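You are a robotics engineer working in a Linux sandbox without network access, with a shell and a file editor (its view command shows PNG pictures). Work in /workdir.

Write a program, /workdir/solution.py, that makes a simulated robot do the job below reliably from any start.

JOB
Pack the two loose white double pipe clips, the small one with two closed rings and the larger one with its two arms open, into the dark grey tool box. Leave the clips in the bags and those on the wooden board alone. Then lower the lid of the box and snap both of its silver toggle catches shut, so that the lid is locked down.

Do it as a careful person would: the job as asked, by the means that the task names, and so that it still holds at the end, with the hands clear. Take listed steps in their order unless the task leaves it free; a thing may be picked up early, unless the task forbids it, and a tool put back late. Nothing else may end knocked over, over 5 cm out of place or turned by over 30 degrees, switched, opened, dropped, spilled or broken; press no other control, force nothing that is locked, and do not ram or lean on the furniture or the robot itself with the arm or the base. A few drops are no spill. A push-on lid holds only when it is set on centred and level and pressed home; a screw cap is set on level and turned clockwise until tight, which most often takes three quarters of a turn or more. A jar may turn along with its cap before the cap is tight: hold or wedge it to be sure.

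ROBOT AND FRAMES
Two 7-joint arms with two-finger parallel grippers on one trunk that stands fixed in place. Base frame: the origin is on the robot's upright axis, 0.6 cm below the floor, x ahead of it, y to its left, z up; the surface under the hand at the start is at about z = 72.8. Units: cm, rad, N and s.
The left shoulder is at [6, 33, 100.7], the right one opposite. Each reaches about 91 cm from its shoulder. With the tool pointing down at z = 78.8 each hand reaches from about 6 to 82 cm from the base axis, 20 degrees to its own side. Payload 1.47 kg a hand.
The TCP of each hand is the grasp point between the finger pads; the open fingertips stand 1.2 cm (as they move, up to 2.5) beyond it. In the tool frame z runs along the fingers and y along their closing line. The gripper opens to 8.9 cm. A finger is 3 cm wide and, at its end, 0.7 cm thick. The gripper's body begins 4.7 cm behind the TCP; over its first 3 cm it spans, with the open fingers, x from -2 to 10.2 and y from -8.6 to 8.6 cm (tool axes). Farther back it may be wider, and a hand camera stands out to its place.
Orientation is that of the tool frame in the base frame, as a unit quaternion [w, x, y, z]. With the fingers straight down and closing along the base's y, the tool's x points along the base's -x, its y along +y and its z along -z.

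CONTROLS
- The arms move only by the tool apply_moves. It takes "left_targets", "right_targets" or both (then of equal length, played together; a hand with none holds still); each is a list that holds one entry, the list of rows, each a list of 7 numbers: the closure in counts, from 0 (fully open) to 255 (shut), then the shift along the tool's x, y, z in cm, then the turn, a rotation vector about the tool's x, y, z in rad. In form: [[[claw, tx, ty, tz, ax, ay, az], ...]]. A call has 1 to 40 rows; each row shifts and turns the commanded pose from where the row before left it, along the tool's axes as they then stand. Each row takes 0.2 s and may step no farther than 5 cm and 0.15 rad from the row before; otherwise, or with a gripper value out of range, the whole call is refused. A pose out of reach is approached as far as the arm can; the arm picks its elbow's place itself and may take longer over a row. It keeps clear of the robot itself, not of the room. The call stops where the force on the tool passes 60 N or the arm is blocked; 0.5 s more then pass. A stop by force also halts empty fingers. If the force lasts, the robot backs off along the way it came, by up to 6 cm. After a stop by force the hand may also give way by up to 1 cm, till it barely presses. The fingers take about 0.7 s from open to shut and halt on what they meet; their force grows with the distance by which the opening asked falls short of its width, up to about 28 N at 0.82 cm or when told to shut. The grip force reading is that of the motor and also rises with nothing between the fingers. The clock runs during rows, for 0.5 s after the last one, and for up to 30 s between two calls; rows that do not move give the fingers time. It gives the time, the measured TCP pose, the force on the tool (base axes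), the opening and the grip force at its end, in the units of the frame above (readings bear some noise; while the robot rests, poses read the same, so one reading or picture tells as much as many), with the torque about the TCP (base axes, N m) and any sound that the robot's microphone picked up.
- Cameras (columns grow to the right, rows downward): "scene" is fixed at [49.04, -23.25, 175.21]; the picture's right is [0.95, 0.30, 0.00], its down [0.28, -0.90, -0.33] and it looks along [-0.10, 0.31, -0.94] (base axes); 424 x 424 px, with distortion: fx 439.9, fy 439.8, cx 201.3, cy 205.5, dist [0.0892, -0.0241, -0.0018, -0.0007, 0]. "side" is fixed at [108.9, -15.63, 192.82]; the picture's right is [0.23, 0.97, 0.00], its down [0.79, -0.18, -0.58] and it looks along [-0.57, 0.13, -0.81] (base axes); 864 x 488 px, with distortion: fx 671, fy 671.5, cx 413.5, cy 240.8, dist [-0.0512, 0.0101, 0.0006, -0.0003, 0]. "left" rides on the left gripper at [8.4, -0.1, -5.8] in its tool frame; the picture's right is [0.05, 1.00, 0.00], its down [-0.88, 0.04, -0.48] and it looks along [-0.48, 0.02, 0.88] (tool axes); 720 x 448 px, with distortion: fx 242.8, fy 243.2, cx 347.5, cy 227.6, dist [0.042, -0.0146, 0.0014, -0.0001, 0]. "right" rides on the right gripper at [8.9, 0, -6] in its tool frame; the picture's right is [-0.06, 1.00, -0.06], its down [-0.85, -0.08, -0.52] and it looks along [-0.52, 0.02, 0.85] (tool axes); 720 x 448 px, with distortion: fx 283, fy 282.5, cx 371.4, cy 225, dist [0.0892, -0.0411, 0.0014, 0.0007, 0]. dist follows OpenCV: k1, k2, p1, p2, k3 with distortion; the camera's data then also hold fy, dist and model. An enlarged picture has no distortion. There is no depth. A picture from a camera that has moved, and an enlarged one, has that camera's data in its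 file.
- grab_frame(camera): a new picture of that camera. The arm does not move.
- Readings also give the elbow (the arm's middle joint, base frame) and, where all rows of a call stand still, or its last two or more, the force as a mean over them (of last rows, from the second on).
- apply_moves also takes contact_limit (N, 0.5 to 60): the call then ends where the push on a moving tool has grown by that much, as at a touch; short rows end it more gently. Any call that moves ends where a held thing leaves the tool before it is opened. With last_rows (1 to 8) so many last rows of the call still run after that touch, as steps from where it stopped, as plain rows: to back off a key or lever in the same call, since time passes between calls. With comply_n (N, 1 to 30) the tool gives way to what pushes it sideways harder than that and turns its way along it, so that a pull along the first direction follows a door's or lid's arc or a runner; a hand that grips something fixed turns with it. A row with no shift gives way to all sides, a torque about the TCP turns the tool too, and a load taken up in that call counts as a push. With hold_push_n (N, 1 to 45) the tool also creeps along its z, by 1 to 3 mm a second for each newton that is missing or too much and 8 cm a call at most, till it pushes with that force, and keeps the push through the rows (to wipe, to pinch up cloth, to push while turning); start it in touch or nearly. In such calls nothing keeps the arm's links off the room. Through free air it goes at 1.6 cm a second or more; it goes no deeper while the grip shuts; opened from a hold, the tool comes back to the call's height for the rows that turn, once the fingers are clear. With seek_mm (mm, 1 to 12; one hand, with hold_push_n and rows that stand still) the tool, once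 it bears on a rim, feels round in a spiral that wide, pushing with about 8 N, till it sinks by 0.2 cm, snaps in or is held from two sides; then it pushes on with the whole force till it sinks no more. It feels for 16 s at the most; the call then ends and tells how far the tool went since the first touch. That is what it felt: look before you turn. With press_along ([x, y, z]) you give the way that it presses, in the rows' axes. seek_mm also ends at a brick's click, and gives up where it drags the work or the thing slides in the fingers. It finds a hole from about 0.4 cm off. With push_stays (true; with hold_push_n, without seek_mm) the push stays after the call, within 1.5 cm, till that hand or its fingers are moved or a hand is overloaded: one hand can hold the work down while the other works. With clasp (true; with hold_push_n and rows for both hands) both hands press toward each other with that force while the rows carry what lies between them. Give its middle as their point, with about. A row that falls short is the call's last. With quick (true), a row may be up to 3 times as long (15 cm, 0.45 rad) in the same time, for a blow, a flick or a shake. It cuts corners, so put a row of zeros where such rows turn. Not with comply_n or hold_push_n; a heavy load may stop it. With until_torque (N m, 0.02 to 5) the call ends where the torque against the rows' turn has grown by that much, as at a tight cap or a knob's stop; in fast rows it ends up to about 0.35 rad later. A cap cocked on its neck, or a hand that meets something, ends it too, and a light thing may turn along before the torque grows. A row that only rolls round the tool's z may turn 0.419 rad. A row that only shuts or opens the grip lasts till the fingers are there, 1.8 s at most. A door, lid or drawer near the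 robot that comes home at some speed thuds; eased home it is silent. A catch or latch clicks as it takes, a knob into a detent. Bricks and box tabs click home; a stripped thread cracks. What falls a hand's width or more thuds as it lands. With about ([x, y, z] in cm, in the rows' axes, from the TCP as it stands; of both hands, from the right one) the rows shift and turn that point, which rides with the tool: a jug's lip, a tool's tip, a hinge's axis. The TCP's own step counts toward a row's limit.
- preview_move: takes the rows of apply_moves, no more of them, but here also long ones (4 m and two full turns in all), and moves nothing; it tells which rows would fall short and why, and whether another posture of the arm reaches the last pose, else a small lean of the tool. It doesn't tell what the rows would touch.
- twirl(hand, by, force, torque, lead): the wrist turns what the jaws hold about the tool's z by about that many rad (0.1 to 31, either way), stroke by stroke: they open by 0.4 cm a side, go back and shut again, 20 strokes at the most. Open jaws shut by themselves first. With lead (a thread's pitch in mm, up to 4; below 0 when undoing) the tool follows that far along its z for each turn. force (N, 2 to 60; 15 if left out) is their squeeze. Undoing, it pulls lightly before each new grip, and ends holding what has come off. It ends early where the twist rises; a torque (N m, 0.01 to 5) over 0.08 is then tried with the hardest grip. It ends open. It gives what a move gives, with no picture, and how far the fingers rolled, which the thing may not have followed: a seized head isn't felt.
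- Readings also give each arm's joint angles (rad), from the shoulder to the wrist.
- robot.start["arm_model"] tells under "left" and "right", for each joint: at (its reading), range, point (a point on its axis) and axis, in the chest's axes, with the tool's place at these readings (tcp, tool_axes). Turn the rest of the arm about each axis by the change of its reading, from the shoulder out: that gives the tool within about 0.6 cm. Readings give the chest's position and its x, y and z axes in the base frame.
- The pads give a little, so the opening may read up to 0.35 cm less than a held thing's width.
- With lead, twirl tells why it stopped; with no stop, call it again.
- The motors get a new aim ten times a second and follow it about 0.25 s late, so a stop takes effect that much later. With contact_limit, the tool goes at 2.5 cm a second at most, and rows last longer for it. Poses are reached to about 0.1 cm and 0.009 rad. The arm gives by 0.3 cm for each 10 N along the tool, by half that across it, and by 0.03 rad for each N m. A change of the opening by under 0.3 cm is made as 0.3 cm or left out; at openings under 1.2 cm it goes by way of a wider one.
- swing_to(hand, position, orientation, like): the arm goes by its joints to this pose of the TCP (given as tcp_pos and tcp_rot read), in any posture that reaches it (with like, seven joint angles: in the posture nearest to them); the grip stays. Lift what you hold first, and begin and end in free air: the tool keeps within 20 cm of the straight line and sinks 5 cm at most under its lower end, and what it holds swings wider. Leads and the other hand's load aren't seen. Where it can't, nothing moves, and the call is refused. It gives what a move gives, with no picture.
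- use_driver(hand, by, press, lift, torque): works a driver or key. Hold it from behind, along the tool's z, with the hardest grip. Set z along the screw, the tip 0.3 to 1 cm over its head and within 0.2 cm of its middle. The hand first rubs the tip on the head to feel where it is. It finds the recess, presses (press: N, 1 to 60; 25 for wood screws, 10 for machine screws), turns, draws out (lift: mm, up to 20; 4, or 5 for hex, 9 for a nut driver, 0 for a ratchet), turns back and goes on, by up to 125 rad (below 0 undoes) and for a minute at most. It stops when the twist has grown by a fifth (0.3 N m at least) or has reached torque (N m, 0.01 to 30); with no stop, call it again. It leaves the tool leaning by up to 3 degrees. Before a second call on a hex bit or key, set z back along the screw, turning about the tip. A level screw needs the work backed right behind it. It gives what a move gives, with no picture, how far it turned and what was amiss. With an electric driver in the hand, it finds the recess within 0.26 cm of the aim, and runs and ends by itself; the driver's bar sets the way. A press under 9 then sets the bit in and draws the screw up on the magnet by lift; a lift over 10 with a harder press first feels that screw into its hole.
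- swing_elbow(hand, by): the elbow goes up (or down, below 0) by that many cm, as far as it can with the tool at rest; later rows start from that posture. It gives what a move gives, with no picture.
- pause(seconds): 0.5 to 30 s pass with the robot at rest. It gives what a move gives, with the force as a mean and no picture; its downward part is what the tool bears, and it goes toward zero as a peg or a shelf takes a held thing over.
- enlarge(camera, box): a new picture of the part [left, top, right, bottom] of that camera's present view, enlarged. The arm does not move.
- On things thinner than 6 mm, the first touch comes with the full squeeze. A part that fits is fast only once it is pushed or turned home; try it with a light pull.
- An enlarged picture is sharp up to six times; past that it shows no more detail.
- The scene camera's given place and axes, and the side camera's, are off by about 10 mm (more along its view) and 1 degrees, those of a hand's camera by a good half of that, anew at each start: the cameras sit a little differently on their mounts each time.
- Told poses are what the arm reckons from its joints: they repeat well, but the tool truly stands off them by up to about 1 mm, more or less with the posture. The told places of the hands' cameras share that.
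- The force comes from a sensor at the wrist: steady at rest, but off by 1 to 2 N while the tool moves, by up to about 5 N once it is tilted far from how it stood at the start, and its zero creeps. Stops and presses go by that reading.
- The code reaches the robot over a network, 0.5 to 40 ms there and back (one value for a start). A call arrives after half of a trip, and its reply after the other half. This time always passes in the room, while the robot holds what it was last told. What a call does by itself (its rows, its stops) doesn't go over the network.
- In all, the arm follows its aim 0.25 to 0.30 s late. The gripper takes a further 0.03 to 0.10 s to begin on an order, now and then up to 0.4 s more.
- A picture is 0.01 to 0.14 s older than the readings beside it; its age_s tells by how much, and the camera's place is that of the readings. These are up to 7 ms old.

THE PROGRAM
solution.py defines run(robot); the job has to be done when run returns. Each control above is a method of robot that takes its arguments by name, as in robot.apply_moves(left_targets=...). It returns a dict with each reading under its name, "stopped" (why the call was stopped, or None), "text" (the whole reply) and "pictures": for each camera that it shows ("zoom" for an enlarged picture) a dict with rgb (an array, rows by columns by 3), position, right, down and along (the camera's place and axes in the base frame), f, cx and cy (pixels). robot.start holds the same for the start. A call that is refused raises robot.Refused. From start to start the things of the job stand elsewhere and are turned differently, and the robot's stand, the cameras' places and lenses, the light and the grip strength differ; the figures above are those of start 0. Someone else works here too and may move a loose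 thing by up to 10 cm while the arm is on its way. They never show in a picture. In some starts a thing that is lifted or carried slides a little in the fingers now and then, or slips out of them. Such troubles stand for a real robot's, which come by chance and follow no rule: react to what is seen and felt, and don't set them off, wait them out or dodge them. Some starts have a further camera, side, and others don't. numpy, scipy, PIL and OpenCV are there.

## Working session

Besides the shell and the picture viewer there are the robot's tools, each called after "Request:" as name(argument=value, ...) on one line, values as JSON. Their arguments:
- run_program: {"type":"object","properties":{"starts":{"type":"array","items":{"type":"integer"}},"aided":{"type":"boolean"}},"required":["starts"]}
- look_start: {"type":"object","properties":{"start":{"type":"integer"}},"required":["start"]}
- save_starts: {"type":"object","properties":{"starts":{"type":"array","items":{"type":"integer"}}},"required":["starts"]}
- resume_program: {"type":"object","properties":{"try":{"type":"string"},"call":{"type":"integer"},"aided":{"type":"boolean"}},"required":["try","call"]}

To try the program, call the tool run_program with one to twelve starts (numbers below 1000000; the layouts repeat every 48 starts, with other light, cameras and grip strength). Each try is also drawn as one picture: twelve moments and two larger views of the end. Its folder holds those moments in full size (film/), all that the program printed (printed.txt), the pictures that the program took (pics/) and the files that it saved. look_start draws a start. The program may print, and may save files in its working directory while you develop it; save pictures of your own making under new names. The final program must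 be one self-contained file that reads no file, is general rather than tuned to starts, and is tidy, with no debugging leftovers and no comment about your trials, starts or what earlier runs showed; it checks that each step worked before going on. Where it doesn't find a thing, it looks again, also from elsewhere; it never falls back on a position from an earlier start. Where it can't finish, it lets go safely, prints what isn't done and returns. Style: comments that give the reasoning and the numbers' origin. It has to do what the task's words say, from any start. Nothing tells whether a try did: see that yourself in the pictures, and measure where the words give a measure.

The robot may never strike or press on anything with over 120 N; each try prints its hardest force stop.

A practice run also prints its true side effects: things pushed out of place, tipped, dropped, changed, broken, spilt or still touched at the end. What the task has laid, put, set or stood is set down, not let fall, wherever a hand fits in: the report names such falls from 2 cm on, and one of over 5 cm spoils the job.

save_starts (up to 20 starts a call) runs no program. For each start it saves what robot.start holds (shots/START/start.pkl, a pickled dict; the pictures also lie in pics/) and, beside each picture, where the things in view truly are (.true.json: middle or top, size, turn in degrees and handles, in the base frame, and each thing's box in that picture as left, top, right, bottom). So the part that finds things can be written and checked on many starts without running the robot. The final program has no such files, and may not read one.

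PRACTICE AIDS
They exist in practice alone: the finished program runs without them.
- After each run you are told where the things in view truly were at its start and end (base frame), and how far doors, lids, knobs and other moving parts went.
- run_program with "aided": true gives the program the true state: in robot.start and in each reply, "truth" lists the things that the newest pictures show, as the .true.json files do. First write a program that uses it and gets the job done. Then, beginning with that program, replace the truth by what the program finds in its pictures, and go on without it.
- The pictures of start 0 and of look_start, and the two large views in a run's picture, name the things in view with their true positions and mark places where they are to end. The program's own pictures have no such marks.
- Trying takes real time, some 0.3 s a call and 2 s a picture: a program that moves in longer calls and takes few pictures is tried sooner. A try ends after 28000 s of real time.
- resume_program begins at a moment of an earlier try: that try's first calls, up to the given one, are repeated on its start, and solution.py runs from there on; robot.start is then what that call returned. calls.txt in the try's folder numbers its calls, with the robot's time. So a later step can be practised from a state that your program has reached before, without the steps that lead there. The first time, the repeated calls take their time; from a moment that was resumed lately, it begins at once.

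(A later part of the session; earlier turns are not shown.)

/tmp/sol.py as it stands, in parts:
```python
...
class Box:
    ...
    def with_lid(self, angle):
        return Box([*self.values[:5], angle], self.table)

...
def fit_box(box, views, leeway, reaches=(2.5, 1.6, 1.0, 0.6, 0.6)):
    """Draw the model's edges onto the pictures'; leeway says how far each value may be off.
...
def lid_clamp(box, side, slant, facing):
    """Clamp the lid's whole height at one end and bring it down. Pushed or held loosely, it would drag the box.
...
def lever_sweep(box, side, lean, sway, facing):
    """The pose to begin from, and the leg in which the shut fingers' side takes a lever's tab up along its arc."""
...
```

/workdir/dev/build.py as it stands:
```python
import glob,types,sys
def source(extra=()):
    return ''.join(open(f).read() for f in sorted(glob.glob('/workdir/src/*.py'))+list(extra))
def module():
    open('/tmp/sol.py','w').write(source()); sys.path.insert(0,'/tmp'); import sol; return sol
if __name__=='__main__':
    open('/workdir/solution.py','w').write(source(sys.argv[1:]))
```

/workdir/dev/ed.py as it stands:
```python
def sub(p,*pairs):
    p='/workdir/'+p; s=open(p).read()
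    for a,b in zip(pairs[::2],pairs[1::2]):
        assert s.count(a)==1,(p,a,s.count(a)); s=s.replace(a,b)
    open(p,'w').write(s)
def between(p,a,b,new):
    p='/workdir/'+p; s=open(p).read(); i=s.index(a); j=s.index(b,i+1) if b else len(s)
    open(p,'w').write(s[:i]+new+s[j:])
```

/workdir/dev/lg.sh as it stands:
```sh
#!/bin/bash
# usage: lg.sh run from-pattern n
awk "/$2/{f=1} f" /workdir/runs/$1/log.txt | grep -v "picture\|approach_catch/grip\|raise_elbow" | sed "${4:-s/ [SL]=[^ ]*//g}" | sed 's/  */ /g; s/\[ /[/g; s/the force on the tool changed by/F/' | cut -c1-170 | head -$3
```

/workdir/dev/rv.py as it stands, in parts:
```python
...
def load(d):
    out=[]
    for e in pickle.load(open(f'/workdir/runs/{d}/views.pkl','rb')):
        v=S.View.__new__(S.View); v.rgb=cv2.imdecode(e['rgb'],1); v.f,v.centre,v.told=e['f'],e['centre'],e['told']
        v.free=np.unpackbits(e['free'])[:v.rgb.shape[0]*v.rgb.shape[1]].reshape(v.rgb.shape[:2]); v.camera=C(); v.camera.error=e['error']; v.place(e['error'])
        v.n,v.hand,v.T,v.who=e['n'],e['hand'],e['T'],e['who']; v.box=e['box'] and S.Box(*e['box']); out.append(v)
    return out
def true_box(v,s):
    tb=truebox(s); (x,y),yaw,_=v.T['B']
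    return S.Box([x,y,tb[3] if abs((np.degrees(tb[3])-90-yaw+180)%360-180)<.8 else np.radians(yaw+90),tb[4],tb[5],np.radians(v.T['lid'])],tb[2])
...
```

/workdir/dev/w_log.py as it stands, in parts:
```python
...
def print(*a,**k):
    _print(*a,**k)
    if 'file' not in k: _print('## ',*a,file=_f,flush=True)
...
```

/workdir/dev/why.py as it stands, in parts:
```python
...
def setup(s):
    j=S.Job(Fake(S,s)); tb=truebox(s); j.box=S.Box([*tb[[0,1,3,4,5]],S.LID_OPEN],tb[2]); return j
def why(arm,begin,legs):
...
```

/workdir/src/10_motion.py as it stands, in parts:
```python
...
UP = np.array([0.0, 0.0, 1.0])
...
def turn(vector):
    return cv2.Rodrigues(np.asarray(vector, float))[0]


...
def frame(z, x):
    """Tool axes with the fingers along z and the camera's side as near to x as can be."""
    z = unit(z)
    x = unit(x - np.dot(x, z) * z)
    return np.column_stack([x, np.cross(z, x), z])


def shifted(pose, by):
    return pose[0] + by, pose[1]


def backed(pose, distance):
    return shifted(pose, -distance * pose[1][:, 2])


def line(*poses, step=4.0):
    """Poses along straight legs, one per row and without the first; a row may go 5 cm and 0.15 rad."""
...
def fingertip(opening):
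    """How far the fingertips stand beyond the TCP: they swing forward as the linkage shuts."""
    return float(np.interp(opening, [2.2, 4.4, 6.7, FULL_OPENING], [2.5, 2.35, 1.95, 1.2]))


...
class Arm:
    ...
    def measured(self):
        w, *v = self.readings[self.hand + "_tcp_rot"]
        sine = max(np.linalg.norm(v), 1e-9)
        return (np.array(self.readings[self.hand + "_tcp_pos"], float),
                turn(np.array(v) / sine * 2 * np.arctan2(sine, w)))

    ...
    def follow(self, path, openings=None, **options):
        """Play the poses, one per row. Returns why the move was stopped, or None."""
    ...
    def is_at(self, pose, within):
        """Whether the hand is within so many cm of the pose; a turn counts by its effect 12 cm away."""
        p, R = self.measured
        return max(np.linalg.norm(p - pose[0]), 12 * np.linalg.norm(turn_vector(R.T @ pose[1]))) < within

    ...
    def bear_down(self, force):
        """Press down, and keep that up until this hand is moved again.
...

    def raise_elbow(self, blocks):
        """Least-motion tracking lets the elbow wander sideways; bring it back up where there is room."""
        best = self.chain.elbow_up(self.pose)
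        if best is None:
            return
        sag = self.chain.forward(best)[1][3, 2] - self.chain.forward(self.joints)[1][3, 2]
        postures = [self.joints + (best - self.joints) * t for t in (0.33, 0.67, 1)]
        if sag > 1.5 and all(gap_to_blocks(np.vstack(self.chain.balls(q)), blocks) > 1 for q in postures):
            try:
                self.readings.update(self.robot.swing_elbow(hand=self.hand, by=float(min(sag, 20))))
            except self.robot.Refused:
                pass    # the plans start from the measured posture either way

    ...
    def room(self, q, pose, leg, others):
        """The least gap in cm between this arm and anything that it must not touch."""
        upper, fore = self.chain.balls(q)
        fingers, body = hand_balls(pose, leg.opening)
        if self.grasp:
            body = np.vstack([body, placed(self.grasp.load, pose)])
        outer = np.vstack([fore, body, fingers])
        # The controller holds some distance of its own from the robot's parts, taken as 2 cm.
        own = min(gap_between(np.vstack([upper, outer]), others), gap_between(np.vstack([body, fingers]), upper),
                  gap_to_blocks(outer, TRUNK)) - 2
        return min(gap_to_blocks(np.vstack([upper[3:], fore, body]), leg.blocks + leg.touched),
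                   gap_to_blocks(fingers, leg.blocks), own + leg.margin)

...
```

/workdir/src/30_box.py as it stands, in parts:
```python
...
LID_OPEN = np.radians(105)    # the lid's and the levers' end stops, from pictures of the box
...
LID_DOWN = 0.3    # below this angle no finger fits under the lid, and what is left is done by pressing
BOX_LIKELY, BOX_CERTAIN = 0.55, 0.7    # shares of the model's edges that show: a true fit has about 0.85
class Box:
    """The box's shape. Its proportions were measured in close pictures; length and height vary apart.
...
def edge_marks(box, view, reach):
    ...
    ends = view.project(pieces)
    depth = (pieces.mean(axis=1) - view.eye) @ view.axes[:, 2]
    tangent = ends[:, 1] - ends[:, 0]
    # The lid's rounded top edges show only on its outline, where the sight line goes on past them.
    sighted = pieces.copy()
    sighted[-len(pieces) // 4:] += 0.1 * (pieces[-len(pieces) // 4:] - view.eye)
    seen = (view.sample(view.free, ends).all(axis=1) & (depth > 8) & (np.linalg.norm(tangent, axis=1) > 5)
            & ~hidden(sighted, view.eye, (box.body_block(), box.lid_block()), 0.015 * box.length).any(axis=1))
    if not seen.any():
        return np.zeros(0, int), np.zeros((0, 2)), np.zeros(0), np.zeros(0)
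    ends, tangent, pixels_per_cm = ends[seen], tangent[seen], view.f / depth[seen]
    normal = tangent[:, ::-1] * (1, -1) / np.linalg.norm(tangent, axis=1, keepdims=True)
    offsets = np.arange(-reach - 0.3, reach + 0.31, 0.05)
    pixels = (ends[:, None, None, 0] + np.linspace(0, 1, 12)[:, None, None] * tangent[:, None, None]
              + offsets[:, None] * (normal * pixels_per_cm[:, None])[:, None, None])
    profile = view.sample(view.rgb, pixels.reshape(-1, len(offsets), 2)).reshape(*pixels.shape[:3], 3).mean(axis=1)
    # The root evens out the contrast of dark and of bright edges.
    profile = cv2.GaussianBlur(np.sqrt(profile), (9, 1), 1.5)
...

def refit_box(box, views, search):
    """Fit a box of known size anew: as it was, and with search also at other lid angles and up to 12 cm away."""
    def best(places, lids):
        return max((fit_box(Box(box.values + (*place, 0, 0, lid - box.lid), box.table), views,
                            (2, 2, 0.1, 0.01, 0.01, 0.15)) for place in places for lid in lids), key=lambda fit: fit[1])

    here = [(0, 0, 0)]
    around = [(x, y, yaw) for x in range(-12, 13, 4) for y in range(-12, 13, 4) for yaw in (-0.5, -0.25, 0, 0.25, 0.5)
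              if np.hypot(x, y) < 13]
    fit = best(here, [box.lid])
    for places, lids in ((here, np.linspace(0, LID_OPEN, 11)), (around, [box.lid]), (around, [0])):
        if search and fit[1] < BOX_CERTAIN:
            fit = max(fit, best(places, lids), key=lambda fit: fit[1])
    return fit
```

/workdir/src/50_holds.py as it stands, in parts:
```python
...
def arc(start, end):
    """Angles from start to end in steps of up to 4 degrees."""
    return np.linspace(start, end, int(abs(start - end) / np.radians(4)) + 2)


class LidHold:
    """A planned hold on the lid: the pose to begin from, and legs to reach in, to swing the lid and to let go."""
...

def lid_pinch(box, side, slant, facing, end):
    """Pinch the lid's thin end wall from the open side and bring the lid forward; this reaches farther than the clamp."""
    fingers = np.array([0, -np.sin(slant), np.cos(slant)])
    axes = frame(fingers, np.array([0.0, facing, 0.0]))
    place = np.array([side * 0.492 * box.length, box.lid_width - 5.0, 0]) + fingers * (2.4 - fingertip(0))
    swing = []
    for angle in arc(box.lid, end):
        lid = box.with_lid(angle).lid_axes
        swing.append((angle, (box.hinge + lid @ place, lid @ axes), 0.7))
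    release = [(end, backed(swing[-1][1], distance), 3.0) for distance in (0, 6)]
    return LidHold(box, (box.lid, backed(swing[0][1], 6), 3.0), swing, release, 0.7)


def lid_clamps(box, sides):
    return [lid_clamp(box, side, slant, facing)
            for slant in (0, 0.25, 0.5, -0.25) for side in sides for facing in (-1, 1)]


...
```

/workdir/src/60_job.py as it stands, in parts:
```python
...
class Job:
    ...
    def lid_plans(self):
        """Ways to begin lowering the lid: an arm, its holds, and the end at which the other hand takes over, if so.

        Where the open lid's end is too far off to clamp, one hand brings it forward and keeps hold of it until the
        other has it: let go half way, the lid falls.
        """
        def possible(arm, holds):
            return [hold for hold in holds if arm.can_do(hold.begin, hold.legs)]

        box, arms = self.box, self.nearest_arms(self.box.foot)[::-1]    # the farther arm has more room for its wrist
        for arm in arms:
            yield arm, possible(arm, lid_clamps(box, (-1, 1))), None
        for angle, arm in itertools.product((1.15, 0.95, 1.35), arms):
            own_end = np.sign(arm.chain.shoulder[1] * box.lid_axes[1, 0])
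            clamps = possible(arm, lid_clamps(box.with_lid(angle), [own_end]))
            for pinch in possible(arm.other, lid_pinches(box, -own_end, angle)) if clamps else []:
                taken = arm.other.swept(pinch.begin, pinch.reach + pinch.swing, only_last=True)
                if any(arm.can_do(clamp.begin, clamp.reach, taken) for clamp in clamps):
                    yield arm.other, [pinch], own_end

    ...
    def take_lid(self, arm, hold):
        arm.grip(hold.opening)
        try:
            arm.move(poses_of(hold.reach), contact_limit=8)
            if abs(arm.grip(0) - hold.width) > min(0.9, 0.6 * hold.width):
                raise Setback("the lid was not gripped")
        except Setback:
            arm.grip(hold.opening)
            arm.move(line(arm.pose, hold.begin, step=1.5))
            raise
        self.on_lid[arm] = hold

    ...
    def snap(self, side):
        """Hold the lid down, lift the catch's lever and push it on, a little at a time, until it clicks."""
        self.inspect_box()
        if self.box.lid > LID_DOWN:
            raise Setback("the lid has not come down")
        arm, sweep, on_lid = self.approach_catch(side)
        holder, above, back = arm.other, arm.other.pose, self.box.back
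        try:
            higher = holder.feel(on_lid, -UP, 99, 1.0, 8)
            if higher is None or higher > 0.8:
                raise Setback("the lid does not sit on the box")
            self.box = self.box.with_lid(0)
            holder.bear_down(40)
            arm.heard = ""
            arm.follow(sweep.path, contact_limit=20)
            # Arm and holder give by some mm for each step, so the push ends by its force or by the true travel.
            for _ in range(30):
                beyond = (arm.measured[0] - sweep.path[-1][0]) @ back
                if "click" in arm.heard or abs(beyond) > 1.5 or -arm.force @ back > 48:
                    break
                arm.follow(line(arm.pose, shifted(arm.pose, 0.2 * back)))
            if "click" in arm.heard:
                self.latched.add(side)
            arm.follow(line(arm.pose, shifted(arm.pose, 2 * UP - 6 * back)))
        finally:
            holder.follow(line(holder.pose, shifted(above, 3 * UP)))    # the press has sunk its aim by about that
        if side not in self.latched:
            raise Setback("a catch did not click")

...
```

Request:
run_program(starts=[27,34,3,21,8], aided=true)

```text
start 27: the program ran to its end; ended at 156 s after 88 calls; force stops 0; side effects: none; picture: runs/014_start27/film.png
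truly, at the start (base frame, cm): small double pipe clip middle [49.0, -22.7, 78.7], turned 51.0 degrees; tool box top [53.4, 37.4, 78.4], turned -76.0 degrees; large double pipe clip middle [71.5, -25.9, 78.8], turned 80.0 degrees; tool box lid middle [70.6, 41.8, 100.1], turned to 105.0 degrees (shut 0.0, open 105.0); left tool box catch middle [37.3, 45.2, 87.5], turned to 80.0 degrees (shut 0.0, open 80.0); right tool box catch middle [43.1, 22.9, 87.5], turned to 80.0 degrees (shut 0.0, open 80.0)
truly, at the end (base frame, cm): small double pipe clip middle [61.6, 27.8, 79.1], turned 79.0 degrees; tool box top [55.4, 36.6, 78.4], turned -71.0 degrees; large double pipe clip middle [57.2, 30.1, 79.2], turned 52.0 degrees; tool box lid middle [72.1, 42.5, 100.1], turned to 105.0 degrees (shut 0.0, open 105.0); left tool box catch middle [38.7, 43.0, 87.5], turned to 80.0 degrees (shut 0.0, open 80.0); right tool box catch middle [46.3, 21.3, 87.5], turned to 80.0 degrees (shut 0.0, open 80.0); tool box middle [55.4, 36.6, 84.0], turned -71.0 degrees
truly, parts that move: tool box lid turns from 0 (shut) to 105 (open) degrees: 105 at the start, 69.3 to 105 on the way, 105 at the end; left tool box catch turns from 0 (shut) to 80 (open) degrees: 80 at the start, 80 to 80 on the way, 80 at the end; right tool box catch turns from 0 (shut) to 80 (open) degrees: 80 at the start, 80 to 80 on the way, 80 at the end; small loose clip right lid turns from 0 (shut) to 150 (open) degrees: -0 at the start, -0 to -0 on the way, -0 at the end; small clip jaw turns from -5 (shut) to 20 (open) degrees: -5 at the start, -5 to -5 on the way, -5 at the end; small loose clip left lid turns from 0 (shut) to 150 (open) degrees: -0 at the start, -0 to -0 on the way, -0 at the end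; small clip jaw turns from -5 (shut) to 20 (open) degrees: -5 at the start, -5 to -5 on the way, -5 at the end; small clip jaw turns from -5 (shut) to 20 (open) degrees: -5 at the start, -5 to -5 on the way, -5 at the end
Setback: the second hand found no way to the lid.
Setback: the lid is out of reach.
Setback: the lid is out of reach.
Setback: the lid is out of reach.
Not done: lower the lid; snap the first catch shut; snap the second catch shut; take the hands away.

start 34: the program ran to its end; ended at 234 s after 102 calls; force stops 0; side effects: none; picture: runs/014_start34/film.png
truly, at the start (base frame, cm): small double pipe clip middle [51.2, -36.0, 74.0], turned 170.0 degrees; tool box top [50.4, 2.0, 73.7], turned 86.0 degrees; large double pipe clip middle [49.4, -22.3, 74.1], turned 67.0 degrees; tool box lid middle [33.8, 3.2, 94.3], turned to 105.0 degrees (shut 0.0, open 105.0); left tool box catch middle [62.3, -9.7, 82.5], turned to 80.0 degrees (shut 0.0, open 80.0); right tool box catch middle [63.9, 11.7, 82.5], turned to 80.0 degrees (shut 0.0, open 80.0); tool box middle [50.4, 2.0, 79.1], turned 86.0 degrees
truly, at the end (base frame, cm): small double pipe clip middle [46.9, -6.5, 74.4], turned -65.0 degrees; tool box top [49.9, 2.2, 73.7], turned 86.0 degrees; large double pipe clip middle [50.4, 4.5, 74.4], turned 58.0 degrees; tool box lid middle [50.4, 2.2, 88.9], turned to -0.0 degrees (shut 0.0, open 105.0); left tool box catch middle [59.8, -9.3, 85.1], turned to 0.0 degrees (shut 0.0, open 80.0); right tool box catch middle [61.4, 12.1, 85.1], turned to 0.0 degrees (shut 0.0, open 80.0)
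truly, parts that move: tool box lid turns from 0 (shut) to 105 (open) degrees: 105 at the start, -0 to 105 on the way, -0 at the end; left tool box catch turns from 0 (shut) to 80 (open) degrees: 80 at the start, 0 to 80 on the way, 0 at the end; right tool box catch turns from 0 (shut) to 80 (open) degrees: 80 at the start, 0 to 80 on the way, 0 at the end; large loose clip right lid turns from 0 (shut) to 150 (open) degrees: 70 at the start, 70 to 70 on the way, 70 at the end; small clip jaw turns from -5 (shut) to 20 (open) degrees: -5 at the start, -5 to -5 on the way, -5 at the end; small loose clip right lid turns from 0 (shut) to 150 (open) degrees: -0 at the start, -0 to -0 on the way, -0 at the end; large loose clip left lid turns from 0 (shut) to 150 (open) degrees: 97 at the start, 97 to 97 on the way, 97 at the end; small loose clip left lid turns from 0 (shut) to 150 (open) degrees: -0 at the start, -0 to -0 on the way, -0 at the end
Both clips are in the box, the lid is down and both catches have clicked shut.

start 3: the program ran to its end; ended at 270 s after 129 calls; force stops 0; side effects: none; picture: runs/014_start3/film.png
truly, at the start (base frame, cm): small double pipe clip middle [52.4, -25.4, 79.1], turned 15.0 degrees; tool box top [46.7, 5.4, 78.8], turned -86.0 degrees; large double pipe clip middle [50.7, -32.8, 79.2], turned 75.0 degrees; tool box lid middle [65.4, 6.7, 101.2], turned to 105.0 degrees (shut 0.0, open 105.0); left tool box catch middle [31.4, 16.7, 87.7], turned to 80.0 degrees (shut 0.0, open 80.0); right tool box catch middle [33.2, -8.1, 87.7], turned to 80.0 degrees (shut 0.0, open 80.0); tool box middle [46.7, 5.4, 84.3], turned -86.0 degrees
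truly, at the end (base frame, cm): small double pipe clip middle [46.1, -8.7, 79.5], turned 63.0 degrees; tool box top [47.4, 5.5, 78.8], turned -85.0 degrees; large double pipe clip middle [47.2, 2.2, 79.6], turned -115.0 degrees; tool box lid middle [46.8, 5.4, 94.3], turned to -0.0 degrees (shut 0.0, open 105.0); left tool box catch middle [33.9, 16.8, 90.4], turned to 0.0 degrees (shut 0.0, open 80.0); right tool box catch middle [36.0, -8.0, 90.4], turned to 0.0 degrees (shut 0.0, open 80.0)
truly, parts that move: tool box lid turns from 0 (shut) to 105 (open) degrees: 105 at the start, -0 to 105 on the way, -0 at the end; left tool box catch turns from 0 (shut) to 80 (open) degrees: 80 at the start, 0 to 80 on the way, 0 at the end; right tool box catch turns from 0 (shut) to 80 (open) degrees: 80 at the start, 0 to 80 on the way, 0 at the end; large loose clip right lid turns from 0 (shut) to 150 (open) degrees: 70 at the start, 70 to 70 on the way, 70 at the end; small loose clip left lid turns from 0 (shut) to 150 (open) degrees: -0 at the start, -0 to -0 on the way, -0 at the end; large clip jaw turns from -5 (shut) to 20 (open) degrees: -5 at the start, -5 to -5 on the way, -5 at the end; large clip jaw turns from -5 (shut) to 20 (open) degrees: -5 at the start, -5 to -5 on the way, -5 at the end; small loose clip right lid turns from 0 (shut) to 150 (open) degrees: -0 at the start, -0 to -0 on the way, -0 at the end
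Setback: the right hand did not get to its aim (it fell short).
Both clips are in the box, the lid is down and both catches have clicked shut.

start 21: the program ran to its end; ended at 265 s after 117 calls; force stops 0; side effects: none; picture: runs/014_start21/film.png
truly, at the start (base frame, cm): small double pipe clip middle [56.3, -15.7, 83.8], turned -93.0 degrees; tool box top [55.0, 15.7, 83.5], turned -84.0 degrees; large double pipe clip middle [50.7, -35.7, 83.8], turned 129.0 degrees; tool box lid middle [74.9, 17.6, 108.1], turned to 105.0 degrees (shut 0.0, open 105.0); left tool box catch middle [38.4, 27.0, 94.0], turned to 80.0 degrees (shut 0.0, open 80.0); right tool box catch middle [41.0, 1.3, 94.0], turned to 80.0 degrees (shut 0.0, open 80.0)
truly, at the end (base frame, cm): small double pipe clip middle [53.7, 0.8, 84.2], turned 66.0 degrees; tool box top [54.9, 15.6, 83.5], turned -84.0 degrees; large double pipe clip middle [51.8, 12.6, 84.3], turned -24.0 degrees; tool box lid middle [54.3, 15.6, 101.7], turned to -0.0 degrees (shut 0.0, open 105.0); left tool box catch middle [40.7, 27.2, 97.1], turned to 0.0 degrees (shut 0.0, open 80.0); right tool box catch middle [43.3, 1.5, 97.1], turned to 0.0 degrees (shut 0.0, open 80.0)
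truly, parts that move: tool box lid turns from 0 (shut) to 105 (open) degrees: 105 at the start, -0 to 105 on the way, -0 at the end; left tool box catch turns from 0 (shut) to 80 (open) degrees: 80 at the start, 0 to 80 on the way, 0 at the end; right tool box catch turns from 0 (shut) to 80 (open) degrees: 80 at the start, 0 to 80 on the way, 0 at the end; small clip jaw turns from -5 (shut) to 20 (open) degrees: -5 at the start, -5 to -5 on the way, -5 at the end; small loose clip right lid turns from 0 (shut) to 150 (open) degrees: -0 at the start, -0 to -0 on the way, -0 at the end; small loose clip left lid turns from 0 (shut) to 150 (open) degrees: -0 at the start, -0 to -0 on the way, -0 at the end; small clip jaw turns from -5 (shut) to 20 (open) degrees: -5 at the start, -5 to -5 on the way, -5 at the end; large loose clip right lid turns from 0 (shut) to 150 (open) degrees: 70 at the start, 70 to 70 on the way, 70 at the end
Both clips are in the box, the lid is down and both catches have clicked shut.

start 8: the program ran to its end; ended at 282 s after 137 calls; force stops 0; side effects: none; picture: runs/014_start8/film.png
truly, at the start (base frame, cm): small double pipe clip middle [53.0, -19.8, 81.0], turned 68.0 degrees; tool box top [59.4, 19.8, 80.6], turned -79.0 degrees; large double pipe clip middle [60.1, -8.8, 81.0], turned 15.0 degrees; tool box lid middle [78.2, 23.3, 103.9], turned to 105.0 degrees (shut 0.0, open 105.0); left tool box catch middle [42.7, 29.3, 90.3], turned to 80.0 degrees (shut 0.0, open 80.0); right tool box catch middle [47.3, 4.8, 90.3], turned to 80.0 degrees (shut 0.0, open 80.0)
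truly, at the end (base frame, cm): small double pipe clip middle [59.5, 8.6, 81.4], turned 133.0 degrees; tool box top [59.8, 19.6, 80.6], turned -78.0 degrees; large double pipe clip middle [63.1, 17.4, 81.4], turned -21.0 degrees; tool box lid middle [59.3, 19.5, 97.4], turned to -0.0 degrees (shut 0.0, open 105.0); left tool box catch middle [45.0, 29.1, 93.2], turned to 0.0 degrees (shut 0.0, open 80.0); right tool box catch middle [50.3, 4.8, 93.2], turned to 0.0 degrees (shut 0.0, open 80.0)
truly, parts that move: tool box lid turns from 0 (shut) to 105 (open) degrees: 105 at the start, -0 to 105 on the way, -0 at the end; left tool box catch turns from 0 (shut) to 80 (open) degrees: 80 at the start, 0 to 80 on the way, 0 at the end; right tool box catch turns from 0 (shut) to 80 (open) degrees: 80 at the start, 0 to 80 on the way, 0 at the end; small loose clip left lid turns from 0 (shut) to 150 (open) degrees: -0 at the start, -0 to -0 on the way, -0 at the end; small clip jaw turns from -5 (shut) to 20 (open) degrees: -5 at the start, -5 to -5 on the way, -5 at the end; small loose clip right lid turns from 0 (shut) to 150 (open) degrees: -0 at the start, -0 to -0 on the way, -0 at the end; small clip jaw turns from -5 (shut) to 20 (open) degrees: -5 at the start, -5 to -5 on the way, -5 at the end; large loose clip left lid turns from 0 (shut) to 150 (open) degrees: 97 at the start, 97 to 97 on the way, 97 at the end
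Both clips are in the box, the lid is down and both catches have clicked shut.
```

```bash
cd /workdir && dev/lg.sh 014_start27 'lower_lid.take_lid' 16; grep -B1 "##  Setback" runs/014_start3/log.txt | cut -c1-330; for s in 34 3 21 8; do echo == $s; dev/lg.sh 014_start$s 'swing_lid' 200 | grep "swing_lid\|snap [LR] 2[0-9]\|HEARD\|approach_catch z\|refit\|bear\|##" | cut -c1-140; done
```

```text
63 t117 lower_lid/take_lid/grip L 1 [59.16 59.69 110.71] F [-0.1 0. 0.7] op 3.0 
64 t120 lower_lid/take_lid L 4 [62.94 60.65 106.16] F [-0.5 -0.2 0.4] op 3.0 
65 t121 lower_lid/take_lid/grip L 1 [62.88 60.69 106.15] F [-1.7 2.5 0.6] op 0.63 
66 t126 lower_lid/swing_lid L 10 [52.4 57.81 105.46] F [0.4 -2.8 1.9] op 0.44 B=54.8,37.0,-70.0,0 lid=69.3
67 t130 lower_lid/inspect_box/aim R 15 [40.47 12.2 121.38] F [-5. -0.2 1.2] op 8.88 
 > refit_box [54.88 37. 20.29 41.03 12.06 69.34] z78.07 sup 0.79 (0.1s)
## Setback: the second hand found no way to the lid.
70 t135 regroup/put_lid_back L 11 [62.87 60.84 106.08] F [-1.5 -0.7 -0.7] op 0.4 B=55.3,36.5,-70.0,0 lid=105.0 B=55.4,36.6,-70.0,1
71 t137 regroup/put_lid_back/grip L 1 [62.86 60.83 106.14] F [-0.1 0.4 0.2] op 3.0 B=55.4,36.6,-71.0,0
72 t139 regroup/put_lid_back L 8 [58.45 59.94 111.16] F [-0.3 -0.1 0.5] op 3.0 
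73 t141 regroup/park/aim L 8 [36.26 42.59 121.61] F [0.1 -0.1 0.5] op 3.0 
74 t142 regroup/grip L 1 [36.27 42.59 121.67] F [0. 0.2 0.5] op 8.84 
75 t144 lower_lid/inspect_box/aim L 3 [40.35 49.41 125.29] F [-0.5 0. 0.9] op 8.84 
76 t145 lower_lid/inspect_box/aim R 2 [41.87 11.02 121.52] F [-5.4 -0.1 1.5] op 8.88 
 > refit_box [55.4 36.68 19.37 41.02 12.07 104.83] z78.07 sup 0.86 (0.1s)
## Setback: the lid is out of reach.
103 t210 snap/approach_catch R 32 [23.28 15.7  94.71] F [-0.1  0.3  0.5] op 0.0   right hand out of reach, approached as far as the arm can: row 31 (row 31: the arm would meet the other arm; short by 0.4 cm and 0.0 rad) 
##  Setback: the right hand did not get to its aim (it fell short).
== 34
66 t141 lower_lid/swing_lid L 23 [55.93 20.36 91.75] F [0.3 0. -5.3] op 5.13 B=50.3,1.9,86.0,0 lid=15.6
68 t147 lower_lid/leave_lid L 19 [57.18 24.25 92.52] F [-0.5 -0.1 0.6] op 8.87 HEARD:click B=50.3,2.1,86.0,0 lid=-0.0
 > refit_box [50.35 2.17 176.15 38.41 11.65 0.01] z73.35 sup 0.82 (0.1s)
 > approach_catch z [-0. -0. -1.] holder [0.26 0.15 0.51] z [0.36 -0.27 -0.89] (0.6s)
79 t176 snap/bear_down R 5 [45.23 12.4 92.62] F [-4.5 -9.7 38.3] op 0.0 B=50.4,2.2,86.0,0
80 t183 _run_code/snap L 26 [64.28 12.4 88.52] F [15.8 0.6 -10.3] op 0.0 B=50.2,2.6,86.0,0 cr=2.9
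82 t184 _run_code/snap L 1 [63.97 12.49 88.61] F [16.3 0.9 -10.4] op 0.0 HEARD:click B=50.1,2.7,87.0,0 cr=0.4
 > refit_box [50.19 2.24 176.95 38.4 11.65 0.14] z73.35 sup 0.88 (0.1s)
 > approach_catch z [-0. -0. -1.] holder [-0.26 0.15 0.51] z [-0.31 -0.32 -0.89] (0.4s)
97 t216 snap/bear_down L 5 [44.26 -7.58 92.58] F [-8.4 5.1 41.9] op 0.0 B=50.4,2.0,87.0,0
98 t223 _run_code/snap R 27 [63. -9.58 88.26] F [0.5 0.4 0.2] op 0.0 STOP:F HEARD:click B=50.3,1.8,87.0,0 cl=0.0
## Both clips are in the box, the lid is down and both catches have clicked shut.
== 3
66 t133 lower_lid/swing_lid R 24 [42.22 -16.74 96.83] F [-0.3 -0.5 0.6] op 5.24 B=46.6,5.5,-85.0,0 lid=12.0
68 t139 lower_lid/leave_lid R 19 [41.82 -20.64 97.66] F [0.5 1.7 1.1] op 8.87 HEARD:click B=46.6,5.4,-85.0,0 lid=-0.0
 > refit_box [46.09 5.31 4.41 44.47 11.88 4.13] z78.40 sup 0.79 (0.1s)
 > approach_catch z [0. 0.64 -0.76] holder [0.28 0.13 0.44] z [0. 0. -1.] (0.8s)
80 t168 snap/bear_down R 5 [52.89 -6.7 97.99] F [-10.5 -7.9 39.8] op 0.0 
81 t176 _run_code/snap L 27 [31.63 -8.27 92.7 ] F [-5.3 0. 0.3] op 0.0 cr=3.8
90 t183 _run_code/snap L 1 [32.52 -8.5 92.78] F [-22.6 2.2 3.5] op 0.0 HEARD:click cr=0.4
 > refit_box [46.8 5.26 5.27 44.47 11.9 0.59] z78.40 sup 0.86 (0.1s)
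## Setback: the right hand did not get to its aim (it fell short).
 > refit_box [46.87 5.29 5.32 44.48 11.91 0.3 ] z78.40 sup 0.80 (0.1s)
 > approach_catch z [0. 0.64 -0.76] holder [-0.28 0.13 0.44] z [0. 0. -1.] (0.9s)
117 t244 snap/bear_down L 5 [51.45 18.14 98.08] F [-12.1 3.8 41.3] op 0.0 
118 t251 _run_code/snap R 27 [29.89 16.25 92.64] F [-10. -3.3 0.2] op 0.0 B=47.1,5.4,-85.0,0 cl=3.4
125 t257 _run_code/snap R 1 [30.56 16.51 92.75] F [-18.7 -4.8 0.7] op 0.0 HEARD:click cl=0.5
## Both clips are in the box, the lid is down and both catches have clicked shut.
== 21
66 t132 lower_lid/swing_lid L 10 [56.99 38.7 114.71] F [0.5 1.6 -3. ] op 0.65 B=55.0,15.6,-84.0,0 lid=66.5
 > refit_box [54.86 15.6 5.82 46.33 13.97 66.95] z83.09 sup 0.70 (0.1s)
77 t160 lower_lid/swing_lid R 15 [50.3 -7.58 103.39] F [2.3 -4.8 -5.5] op 6.13 B=54.8,15.6,-84.0,0 lid=9.6
79 t167 lower_lid/leave_lid R 19 [50.19 -11.64 104.38] F [2.4 -0.9 -4.5] op 8.83 HEARD:click lid=-0.0
 > refit_box [54.56 15.49 5.86 46.36 13.98 0.32] z83.09 sup 0.72 (0.1s)
 > approach_catch z [0. 0.64 -0.76] holder [0.29 0.12 0.49] z [-0.11 0.22 -0.97] (0.3s)
90 t190 snap/bear_down R 5 [61.16 2.74 105.94] F [0.6 -2. 32.3] op 0.0 
91 t198 _run_code/snap L 27 [39.64 0.91 99.92] F [-12.6 2.7 -0.2] op 0.0 cr=2.5
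92 t198 _run_code/snap L 1 [39.84 0.92 99.94] F [-12.7 1.9 -0.4] op 0.0 HEARD:click cr=0.6
 > refit_box [54.56 15.55 5.84 46.38 13.98 -0.02] z83.09 sup 0.75 (0.1s)
 > approach_catch z [-0.25 0.52 -0.81] holder [-0.28 0.12 0.49] z [0.04 0.24 -0.97] (4.5s)
109 t243 snap/bear_down L 5 [58.55 29.27 105.95] F [-5.5 0.3 35.5] op 0.0 
110 t250 _run_code/snap R 27 [37.06 26.67 100.1 ] F [-8.7 -4.9 -5.2] op 0.0 cl=2.4
112 t252 _run_code/snap R 1 [37.37 26.81 100.14] F [-10.2 -5. -4.3] op 0.0 HEARD:click cl=0.4
## Both clips are in the box, the lid is down and both catches have clicked shut.
== 8
67 t125 lower_lid/swing_lid L 10 [59.47 42.05 110.09] F [-2.2 -3.2 4.5] op 0.61 B=59.8,19.6,-77.0,0 lid=67.9
 > refit_box [59.84 19.74 12.89 44.56 12.79 67.84] z80.27 sup 0.73 (0.1s)
78 t153 lower_lid/swing_lid R 15 [58.96 -2.83 99.53] F [-1.2 2. 0. ] op 5.63 B=59.9,19.6,-77.0,0 lid=11.2
80 t160 lower_lid/leave_lid R 19 [55.9 -6.91 100.16] F [-0.1 1.4 0.1] op 8.87 HEARD:click B=59.7,19.5,-77.0,0 lid=-0.0
 > refit_box [59.12 19.41 13.5 44.57 12.79 0.35] z80.27 sup 0.73 (15.8s)
 > approach_catch z [0. 0.64 -0.76] holder [0.29 0.11 0.48] z [-0.16 0.42 -0.89] (0.4s)
91 t200 snap/bear_down R 5 [66.75 7.99 101.62] F [-2.7 -3.2 28.4] op 0.0 
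92 t207 _run_code/snap L 26 [46.97 3.61 95.47] F [-10.1 -2.6 0.6] op 0.0 B=59.8,19.5,-77.0,0 cr=3.4
103 t216 _run_code/snap L 1 [48.35 3.45 95.3 ] F [-27. -6.9 0.6] op 0.0 HEARD:click cr=0.4
 > refit_box [59.75 19.38 11.47 44.59 12.79 0.23] z80.27 sup 0.71 (0.9s)
 > approach_catch z [0. 0.64 -0.76] holder [-0.3 0.01 0.48] z [0.38 0.23 -0.89] (1.3s)
118 t249 snap/bear_down L 5 [57.4 32.63 101.56] F [-8.8 -3. 37.2] op 0.0 B=59.8,19.4,-78.0,0
119 t256 _run_code/snap R 27 [41.8 28.59 95.47] F [-6.5 -2.6 -0.4] op 0.0 B=59.9,19.4,-79.0,0 cl=3.6
133 t267 _run_code/snap R 1 [43.19 29.6 95.25] F [-22.2 -6.7 -0.9] op 0.0 HEARD:click cl=0.2
## Both clips are in the box, the lid is down and both catches have clicked shut.
```

```bash
cd /workdir && cat > /tmp/t.py <<'E'
import sys; sys.path.insert(0,'/workdir/dev')
from rv import *
import os
P=[]
for d in sorted(os.listdir('/workdir/runs')):
    if d[:3] not in ('011','013','014') or d=='013_start27': continue
    s=int(d.split('start')[1]); V=[v for v in load(d) if v.who[:2]==['inspect_box','snap']]
    P+=[(s,a,b) for a,b in list(zip(V[::2],V[1::2]))[:2]]
def ev(name,f):
    R=[]
    for s,a,b in P:
        t=true_box(a,s); fb,sup=f(a.box,[a,b]); R.append([*((fb.foot-t.foot)@t.axes)[:2],np.degrees(fb.values[2]-t.values[2]),sup])
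    R=np.array(R); print(name,'mean',R.mean(0),'min',R.min(0),'max',R.max(0))
L=(2,2,.1,.01,.01,.15); L0=(2,2,.1,.01,.01,.001)
ev('now',lambda b,v:S.fit_box(b,v,L))
ev('lid0',lambda b,v:S.fit_box(b.with_lid(0),v,L0))
ev('fine',lambda b,v:S.fit_box(b,v,L,(.6,.6)))
ev('fine0',lambda b,v:S.fit_box(b.with_lid(0),v,L0,(.6,.6)))
ev('both0',lambda b,v:max(S.fit_box(b.with_lid(0),v,L0,(.6,.6)),S.fit_box(b.with_lid(0),v,L0),key=lambda f:f[1]))
_e=S.edge_marks
for nm,drop in (('nofrontrim',[*range(18,24),*range(45,51)]),('nobottom',range(18)),('nofrontbot',range(6)),('norim,nofb',[*range(6),*range(18,36)]),('nofront',[*range(6),*range(18,24),*range(45,51),*range(63,69)])):
    def em(b,v,r):
        m=_e(b,v,r); k=~np.isin(m[0],list(drop)); return tuple(x[k] for x in m)
    S.edge_marks=em; ev(nm,lambda b,v:S.fit_box(b.with_lid(0),v,L0))
print(len(P))
E
python3 /tmp/t.py
```

```text
now mean [ 0.04 -0.19 -0.07  0.8 ] min [-0.08 -0.61 -0.77  0.62] max [0.12 0.07 0.96 0.92]
lid0 mean [ 0.04 -0.14 -0.13  0.79] min [-0.09 -0.48 -0.82  0.65] max [0.12 0.03 0.86 0.93]
fine mean [ 0.01 -0.17 -0.21  0.79] min [-0.63 -0.76 -1.42  0.6 ] max [0.11 0.1  0.61 0.95]
fine0 mean [ 0.01 -0.17 -0.21  0.78] min [-0.64 -0.77 -1.43  0.6 ] max [0.11 0.08 0.6  0.93]
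both0 mean [ 0.04 -0.11 -0.19  0.8 ] min [-0.09 -0.38 -0.99  0.68] max [0.12 0.06 0.48 0.93]
nofrontrim mean [ 0.04 -0.19 -0.15  0.82] min [-0.09 -0.59 -0.96  0.66] max [0.12 0.03 0.54 0.94]
nobottom mean [ 0.04 -0.13 -0.14  0.83] min [-0.08 -0.52 -0.73  0.7 ] max [0.11 0.07 0.5  0.99]
nofrontbot mean [ 0.04 -0.12 -0.13  0.82] min [-0.08 -0.51 -0.74  0.7 ] max [0.12 0.07 0.48 0.99]
norim,nofb mean [ 0.03 -0.14 -0.13  0.8 ] min [-0.09 -0.46 -0.85  0.64] max [0.12 0.03 1.04 0.99]
nofront mean [ 0.04 -0.07 -0.17  0.89] min [-0.09 -0.25 -0.93  0.68] max [0.13 0.06 0.47 0.99]
24
```

```bash
cd /workdir && python3 - <<'E'
import sys; sys.path.insert(0,'dev')
from ed import *
sub('src/30_box.py','''    if not seen.any():
''','''    if box.lid < LID_DOWN:    # catches, keepers and lip break up the shut box's front edges
        seen &= (pieces.mean(axis=1) - box.foot) @ box.back > -0.9 * box.half_width
    if not seen.any():
''')
between('src/30_box.py','def refit_box(',None,'''def refit_box(box, views, search):
    """Fit a box of known size anew: as it was, and with search also at other lid angles and up to 12 cm away."""
    def fit_from(place, lid):
        lid, play = (0, 0.001) if lid < LID_DOWN else (lid, 0.15)
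        return fit_box(Box([*(box.values[:3] + place), box.length, box.height, lid], box.table), views,
                       (2, 2, 0.1, 0.01, 0.01, play))

    here = [(0, 0, 0)]
    around = [(x, y, yaw) for x in range(-12, 13, 4) for y in range(-12, 13, 4) for yaw in (-0.5, -0.25, 0, 0.25, 0.5)
              if np.hypot(x, y) < 13]
    best = fit_from(here[0], box.lid)
    for places, lids in ((here, np.linspace(0, LID_OPEN, 11)), (around, [box.lid]), (around, {0} - {round(box.lid, 2)})):
        if search and best[1] < BOX_CERTAIN:
            best = max([best] + [fit_from(place, lid) for place in places for lid in lids], key=lambda fit: fit[1])
    return best
''')
between('src/50_holds.py','def lid_pinch(','def lid_clamps(','''def lid_pinch(box, side, slant, facing, end):
    """Pinch the lid's thin end wall from the open side and bring the lid forward; this reaches farther than the clamp.

    The wall tapers by 0.1 rad, and the fingers have to match that, or their squeeze twists the box round.
    """
    fingers = np.array([0, -np.sin(slant), np.cos(slant)])
    axes = turn((0, -0.1 * side, 0)) @ frame(fingers, np.array([0.0, facing, 0.0]))
    place = np.array([side * 0.495 * box.length, box.lid_width - 5.0, 0]) + axes[:, 2] * (2.4 - fingertip(0))
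    swing = []
    for angle in arc(box.lid, end):
        lid = box.with_lid(angle).lid_axes
        swing.append((angle, (box.hinge + lid @ place, lid @ axes), 0.6))
    release = [(end, backed(swing[-1][1], distance), 3.0) for distance in (0, 6)]
    return LidHold(box, (box.lid, backed(swing[0][1], 6), 3.0), swing, release, 0.6)


''')
sub('src/60_job.py','min(0.9, 0.6 * hold.width)','min(0.9, 0.8 * hold.width)','(1.15, 0.95, 1.35)','(0.95, 1.15, 0.8, 1.35)',
'holder.bear_down(40)','holder.bear_down(45)',
'''            for _ in range(30):
                beyond = (arm.measured[0] - sweep.path[-1][0]) @ back
                if "click" in arm.heard or abs(beyond) > 1.5 or -arm.force @ back > 48:
                    break
                arm.follow(line(arm.pose, shifted(arm.pose, 0.2 * back)))
''','''            for _ in range(30):
                off = arm.measured[0] - sweep.path[-1][0]
                if "click" in arm.heard or not -1.5 < off @ back < 2.5 or -arm.force @ back > 48:
                    break
                arm.follow(line(arm.pose, shifted(arm.pose, 0.25 * back - 0.5 * (off - off @ back * back))))
''')
sub('src/10_motion.py','taken as 2 cm','taken as 3.5 cm','TRUNK)) - 2\n','TRUNK)) - 3.5\n')
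sub('dev/w_log.py',"'_run',","'_run','_run_code','_run_module_code','run_path',")
E
time python3 dev/e_plan.py 2>&1 | cut -c1-200 | grep "pinch\|!!\|^3 \|^23 \|^34 \|^19 \|^4 "
```

```text
real	0m7.459s
user	0m14.191s
sys	0m0.272s
```

```bash
cd /workdir && python3 dev/e_plan.py 0 2>&1 | grep -v "\^" | head -30 | cut -c1-200
```

```text
0 [52. 15.] 7 r0.0 r0.0 d10 r-clamp(-1.0,0.0,-1.0) l(0.6,-0.0)h0.28,0.1,0.0 r(0.6,-0.2)h0.28,0.1,0.0 T157 cpu4
```

```bash
cd /workdir && python3 dev/e_plan.py 1 2 3 2>&1 | grep -v "\^" | head -24 | cut -c1-200
```

```text
1 [55. 16.] 2 r0.0 r0.2 d12 r-clamp(-1.0,0.0,-1.0) l(0.6,-0.0)h0.28,0.1,0.2 r(0.5,-0.3)h0.28,0.0,0.5 T149 cpu7
multiprocessing.pool.RemoteTraceback: 
"""
Traceback (most recent call last):
  File "/workdir/dev/e_plan.py", line 52, in job
    def job(a): return one(*a)
  File "/workdir/dev/e_plan.py", line 49, in one
    try: S.run(r)
  File "/tmp/sol.py", line 1523, in run
    while steps and job.attempt(*steps[0][1:]):
  File "/workdir/dev/e_plan.py", line 41, in attempt
    try: step(*a)
  File "/tmp/sol.py", line 1471, in snap
    holder.follow(line(holder.pose, shifted(above, 3 * UP)))    # the press has sunk its aim by about that
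  File "/tmp/sol.py", line 260, in follow
    reply = self.robot.apply_moves(**{self.hand + "_targets": [rows[:40]]}, **options)
  File "/workdir/dev/fake.py", line 26, in apply_moves
    p,R=s.cmd[h]; s.cmd[h]=(p+R@row[1:4],R@s.S.turn(row[4:])); q=s.ch[h].track(s.q[h],s.cmd[h]); assert q is not None
AssertionError
"""

The above exception was the direct cause of the following exception:
```

```bash
cd /workdir && python3 - <<'E'
import sys; sys.path.insert(0,'dev')
from ed import *
sub('src/60_job.py','''            arm.follow(line(arm.pose, shifted(arm.pose, 2 * UP - 6 * back)))
        finally:
            holder.follow(line(holder.pose, shifted(above, 3 * UP)))    # the press has sunk its aim by about that
''','''            arm.ease_off(shifted(sweep.path[-1], 1.5 * UP - 3.5 * back))
        finally:
            holder.ease_off(above)
''')
sub('src/10_motion.py','''    def raise_elbow(''','''    def ease_off(self, pose):
        """Go to a free pose after a push. The first try falls short by as much as the arm had given way."""
        for _ in range(2):
            if not self.is_at(pose, 0.3):
                self.follow(line(self.pose, pose, step=2.0))

    def raise_elbow(''')
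E
time python3 dev/e_plan.py 2>&1 | cut -c1-200 | grep "pinch\|!!\|^3 \|^23 \|^34 \|^19 \|^4 \|Error\|line"
```

```text
3 [47.  5.] 4 r0.0 r0.0 d11 r-clamp(-1.0,0.0,-1.0) l(0.5,0.0)h0.28,0.1,0.0 l(0.5,-0.4)h0.28,0.1,0.2 T152 cpu8
4 [49. 13.] -5 r0.0 r0.0 d11 r-clamp(-1.0,0.0,-1.0) l(0.6,0.0)h0.28,0.1,0.0 l(-0.0,-0.3)h0.28,0.1,0.5 T163 cpu6
8 [59. 20.] 11 r0.0 r1.0 d10 r-pinch(-1.0,0.6,1.0,0.95) l-clamp(1.0,0.0,1.0) l(0.6,0.0)h0.28,0.1,0.5 r(0.6,-0.2)h0.28,0.1,0.2 T170 cpu7
16 [60. 16.] 7 r0.0 r0.0 d10 l-pinch(1.0,0.6,1.0,1.15) r-clamp(-1.0,0.0,-1.0) l(0.6,0.0)h0.28,0.1,0.2 r(0.5,0.0)h0.28,0.1,0.0 T178 cpu10
19 [49. 28.] 10 r0.0 r0.0 d10 r-clamp(-1.0,0.0,-1.0) r(0.5,0.0)h0.28,0.1,0.0 r(-0.0,-0.5)h0.28,0.1,0.0 T139 cpu4
21 [55. 16.] 6 r0.0 r0.0 d12 r-pinch(-1.0,0.6,1.0,0.95) l-clamp(1.0,0.0,1.0) r(0.6,0.0)h0.28,0.1,0.2 r(0.5,-0.3)h0.28,0.1,0.5 T160 cpu7
22 [58. 12.] 6 r0.0 r0.0 d11 !!the lid is out of reach r(0.6,0.0)h0.28,0.1,0.2 r(0.5,0.0)h0.28,0.0,0.2 T155 cpu8
23 [50. 13.] -0 r0.0 r0.0 d11 r-clamp(-1.0,0.0,-1.0) l(0.6,0.0)h0.28,0.1,0.0 l(0.0,-0.3)h0.20,0.1,0.5 T164 cpu5
27 [53. 37.] 14 r0.2 r0.6 d3 l-pinch(1.0,0.6,1.0,0.95) r-clamp(-1.0,0.0,-1.0) r(0.6,-0.0)h0.28,0.1,0.0 r(0.2,-0.5)h0.28,0.0,0.5 T154 cpu4
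29 [53. 21.] 7 r0.0 r0.0 d11 r-pinch(-1.0,0.6,1.0,0.95) l-clamp(1.0,0.0,1.0) r(0.6,0.0)h0.28,0.1,0.0 !!a catch is out of reach T141 cpu6
30 [60.  8.] 1 r0.0 r0.0 d12 r-pinch(-1.0,0.6,1.0,0.95) l-clamp(1.0,0.0,1.0) r(0.6,0.0)h0.28,0.1,0.5 r(0.6,0.0)h0.28,-0.1,0.5 T161 cpu4
34 [50.  2.] 176 r0.0 r0.2 d12 l-clamp(-1.0,0.0,-1.0) l(0.0,0.0)h0.20,0.1,0.5 r(0.0,0.0)h0.28,0.1,0.5 T146 cpu7
35 [66. 12.] 1 r0.0 r0.0 d11 l-pinch(1.0,0.6,1.0,0.95) r-clamp(-1.0,0.0,-1.0) r(0.6,0.0)h0.28,0.1,0.5 r(0.6,0.0)h0.28,0.0,0.5 T151 cpu3
real	1m53.351s
user	3m35.703s
sys	0m1.086s
```

```bash
cd /workdir && cat > /tmp/t.py <<'E'
import sys; sys.path.insert(0,'/workdir/dev')
from why import *
for s in (22,21,16,30):
    j=setup(s)
    for arm,side in ((j.left,1),(j.right,-1)):
        print(s,arm.hand[0],'pinch',*[why(arm,h.begin,h.legs) for h in [S.lid_pinch(j.box,side,sl,f,.95) for f in (1,-1) for sl in (1.,.8,.6,.4,.2,0)]],'| clamp',*[why(arm,h.begin,h.legs) for h in [S.lid_clamp(j.box.with_lid(a),side,sl,side) for a,sl in ((1.83,0),(1.83,-.25),(1.83,.25),(.95,0),(.95,.25),(.95,.5))]])
j=setup(29); j.box=j.box.with_lid(0)
for arm in j.arms:
  for f in (1,-1):
    for sway in (0,.3,-.3,.55,-.55):
        print(arm.hand[0],f,sway,*[why(arm,b,[l])[3:] for b,l in [S.lever_sweep(j.box,-1,lean,sway,f) for lean in (.7,.55,.4,.25,.12,0)]])
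E
python3 /tmp/t.py
```

```text
22 l pinch 68:room0.0@0 63:room0.3@1 58:J4@15 53:leap3 49:leap1 45:room0.3@8 68:ik 63:ik 58:ik 53:ik 49:leap1 45:J5@0 | clamp 72:ik 70:room0.4@31 75:ik 57:ok 55:ok 53:room0.4@19
22 r pinch 75:ik 70:room0.3@1 66:leap7 61:leap4 57:leap2 54:J5@13 75:ik 70:ik 66:leap7 61:leap4 57:leap2 54:J5@13 | clamp 77:ik 75:ik 79:ik 61:ok 58:ok 56:room0.4@19
21 l pinch 69:room0.0@0 64:room0.3@1 59:J4@15 54:leap5 49:leap2 46:J7@6 69:ik 64:ik 59:J4@15 54:leap5 49:leap2 46:J4@15 | clamp 73:ik 70:ik 76:ik 58:ok 56:ok 54:room0.3@20
21 r pinch 77:ik 72:ik 67:ok 62:ok 58:ok 55:ok 77:ik 72:ik 67:ok 62:ok 58:room-0.2@15 55:room-0.1@15 | clamp 75:ik 73:ik 78:ik 59:ok 57:ok 55:room0.3@20
16 l pinch 60:room0.0@0 55:room0.3@1 51:J6@13 46:J6@11 43:ik 41:J6@6 60:ik 55:ik 51:ik 46:J5@5 43:ik 41:ik | clamp 70:ik 69:room0.2@30 71:ik 58:ok 54:ok 51:ok
16 r pinch 72:room0.0@0 67:room0.3@1 62:J2@13 59:J7@13 55:room0.3@15 54:J7@11 72:room0.0@0 67:room0.3@1 62:J2@13 59:room0.2@11 55:room-0.2@10 54:room0.1@8 | clamp 75:ik 74:ik 76:ik 63:ok 59:ok 56:ok
30 l pinch 73:ik 69:room0.3@1 64:leap7 59:leap4 55:leap2 51:J7@4 73:ik 69:ik 64:ik 59:leap4 55:leap2 51:J5@5 | clamp 78:ik 76:ik 81:ik 62:ok 60:ok 58:room0.3@20
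30 r pinch 76:ik 71:room0.3@1 66:ok 61:leap5 57:leap2 54:ok 76:ik 71:ik 66:ok 61:leap5 57:leap2 54:room0.0@15 | clamp 76:ik 73:ik 78:ik 59:ok 57:ok 55:room0.3@20
l 1 0 ik ik ik ik J4@0 room0.3@0
l 1 0.3 ik ik ik ik room0.4@0 room0.2@0
l 1 -0.3 ik ik ik ik ik room0.2@0
l 1 0.55 ik ik ik room0.7@0 room0.2@0 room-0.1@0
l 1 -0.55 ik ik ik ik ik room-0.1@0
l -1 0 ik ik ik ik J4@0 room0.3@0
l -1 0.3 ik ik ik ik room0.1@0 ok
l -1 -0.3 ik ik ik ik ik ik
l -1 0.55 ik ik ik room-0.3@0 room0.8@0 room0.7@0
l -1 -0.55 ik ik ik ik ik room-0.7@0
r 1 0 room-1.7@0 room0.7@0 room0.1@0 room0.1@0 room0.5@0 room0.3@0
r 1 0.3 room-0.1@0 ok room0.8@0 room0.8@0 room0.4@0 room0.2@0
r 1 -0.3 room-3.0@0 room-0.9@0 ik ik ik ik
r 1 0.55 ok ok room0.7@0 room0.7@0 room0.2@0 room-0.1@0
r 1 -0.55 ik ik ik ik ik ik
r -1 0 room-1.7@0 room-1.2@0 room-1.6@0 room-1.4@0 room-0.7@0 room0.3@0
r -1 0.3 room-0.5@0 room-1.2@0 room-1.3@0 room-0.8@0 room0.1@0 ok
r -1 -0.3 room-3.0@0 room-1.3@0 ik ik ik ik
r -1 0.55 room-0.7@0 room-1.1@0 room-1.0@0 room-0.3@0 room0.8@0 room0.7@0
r -1 -0.55 ik ik ik ik ik ik
```

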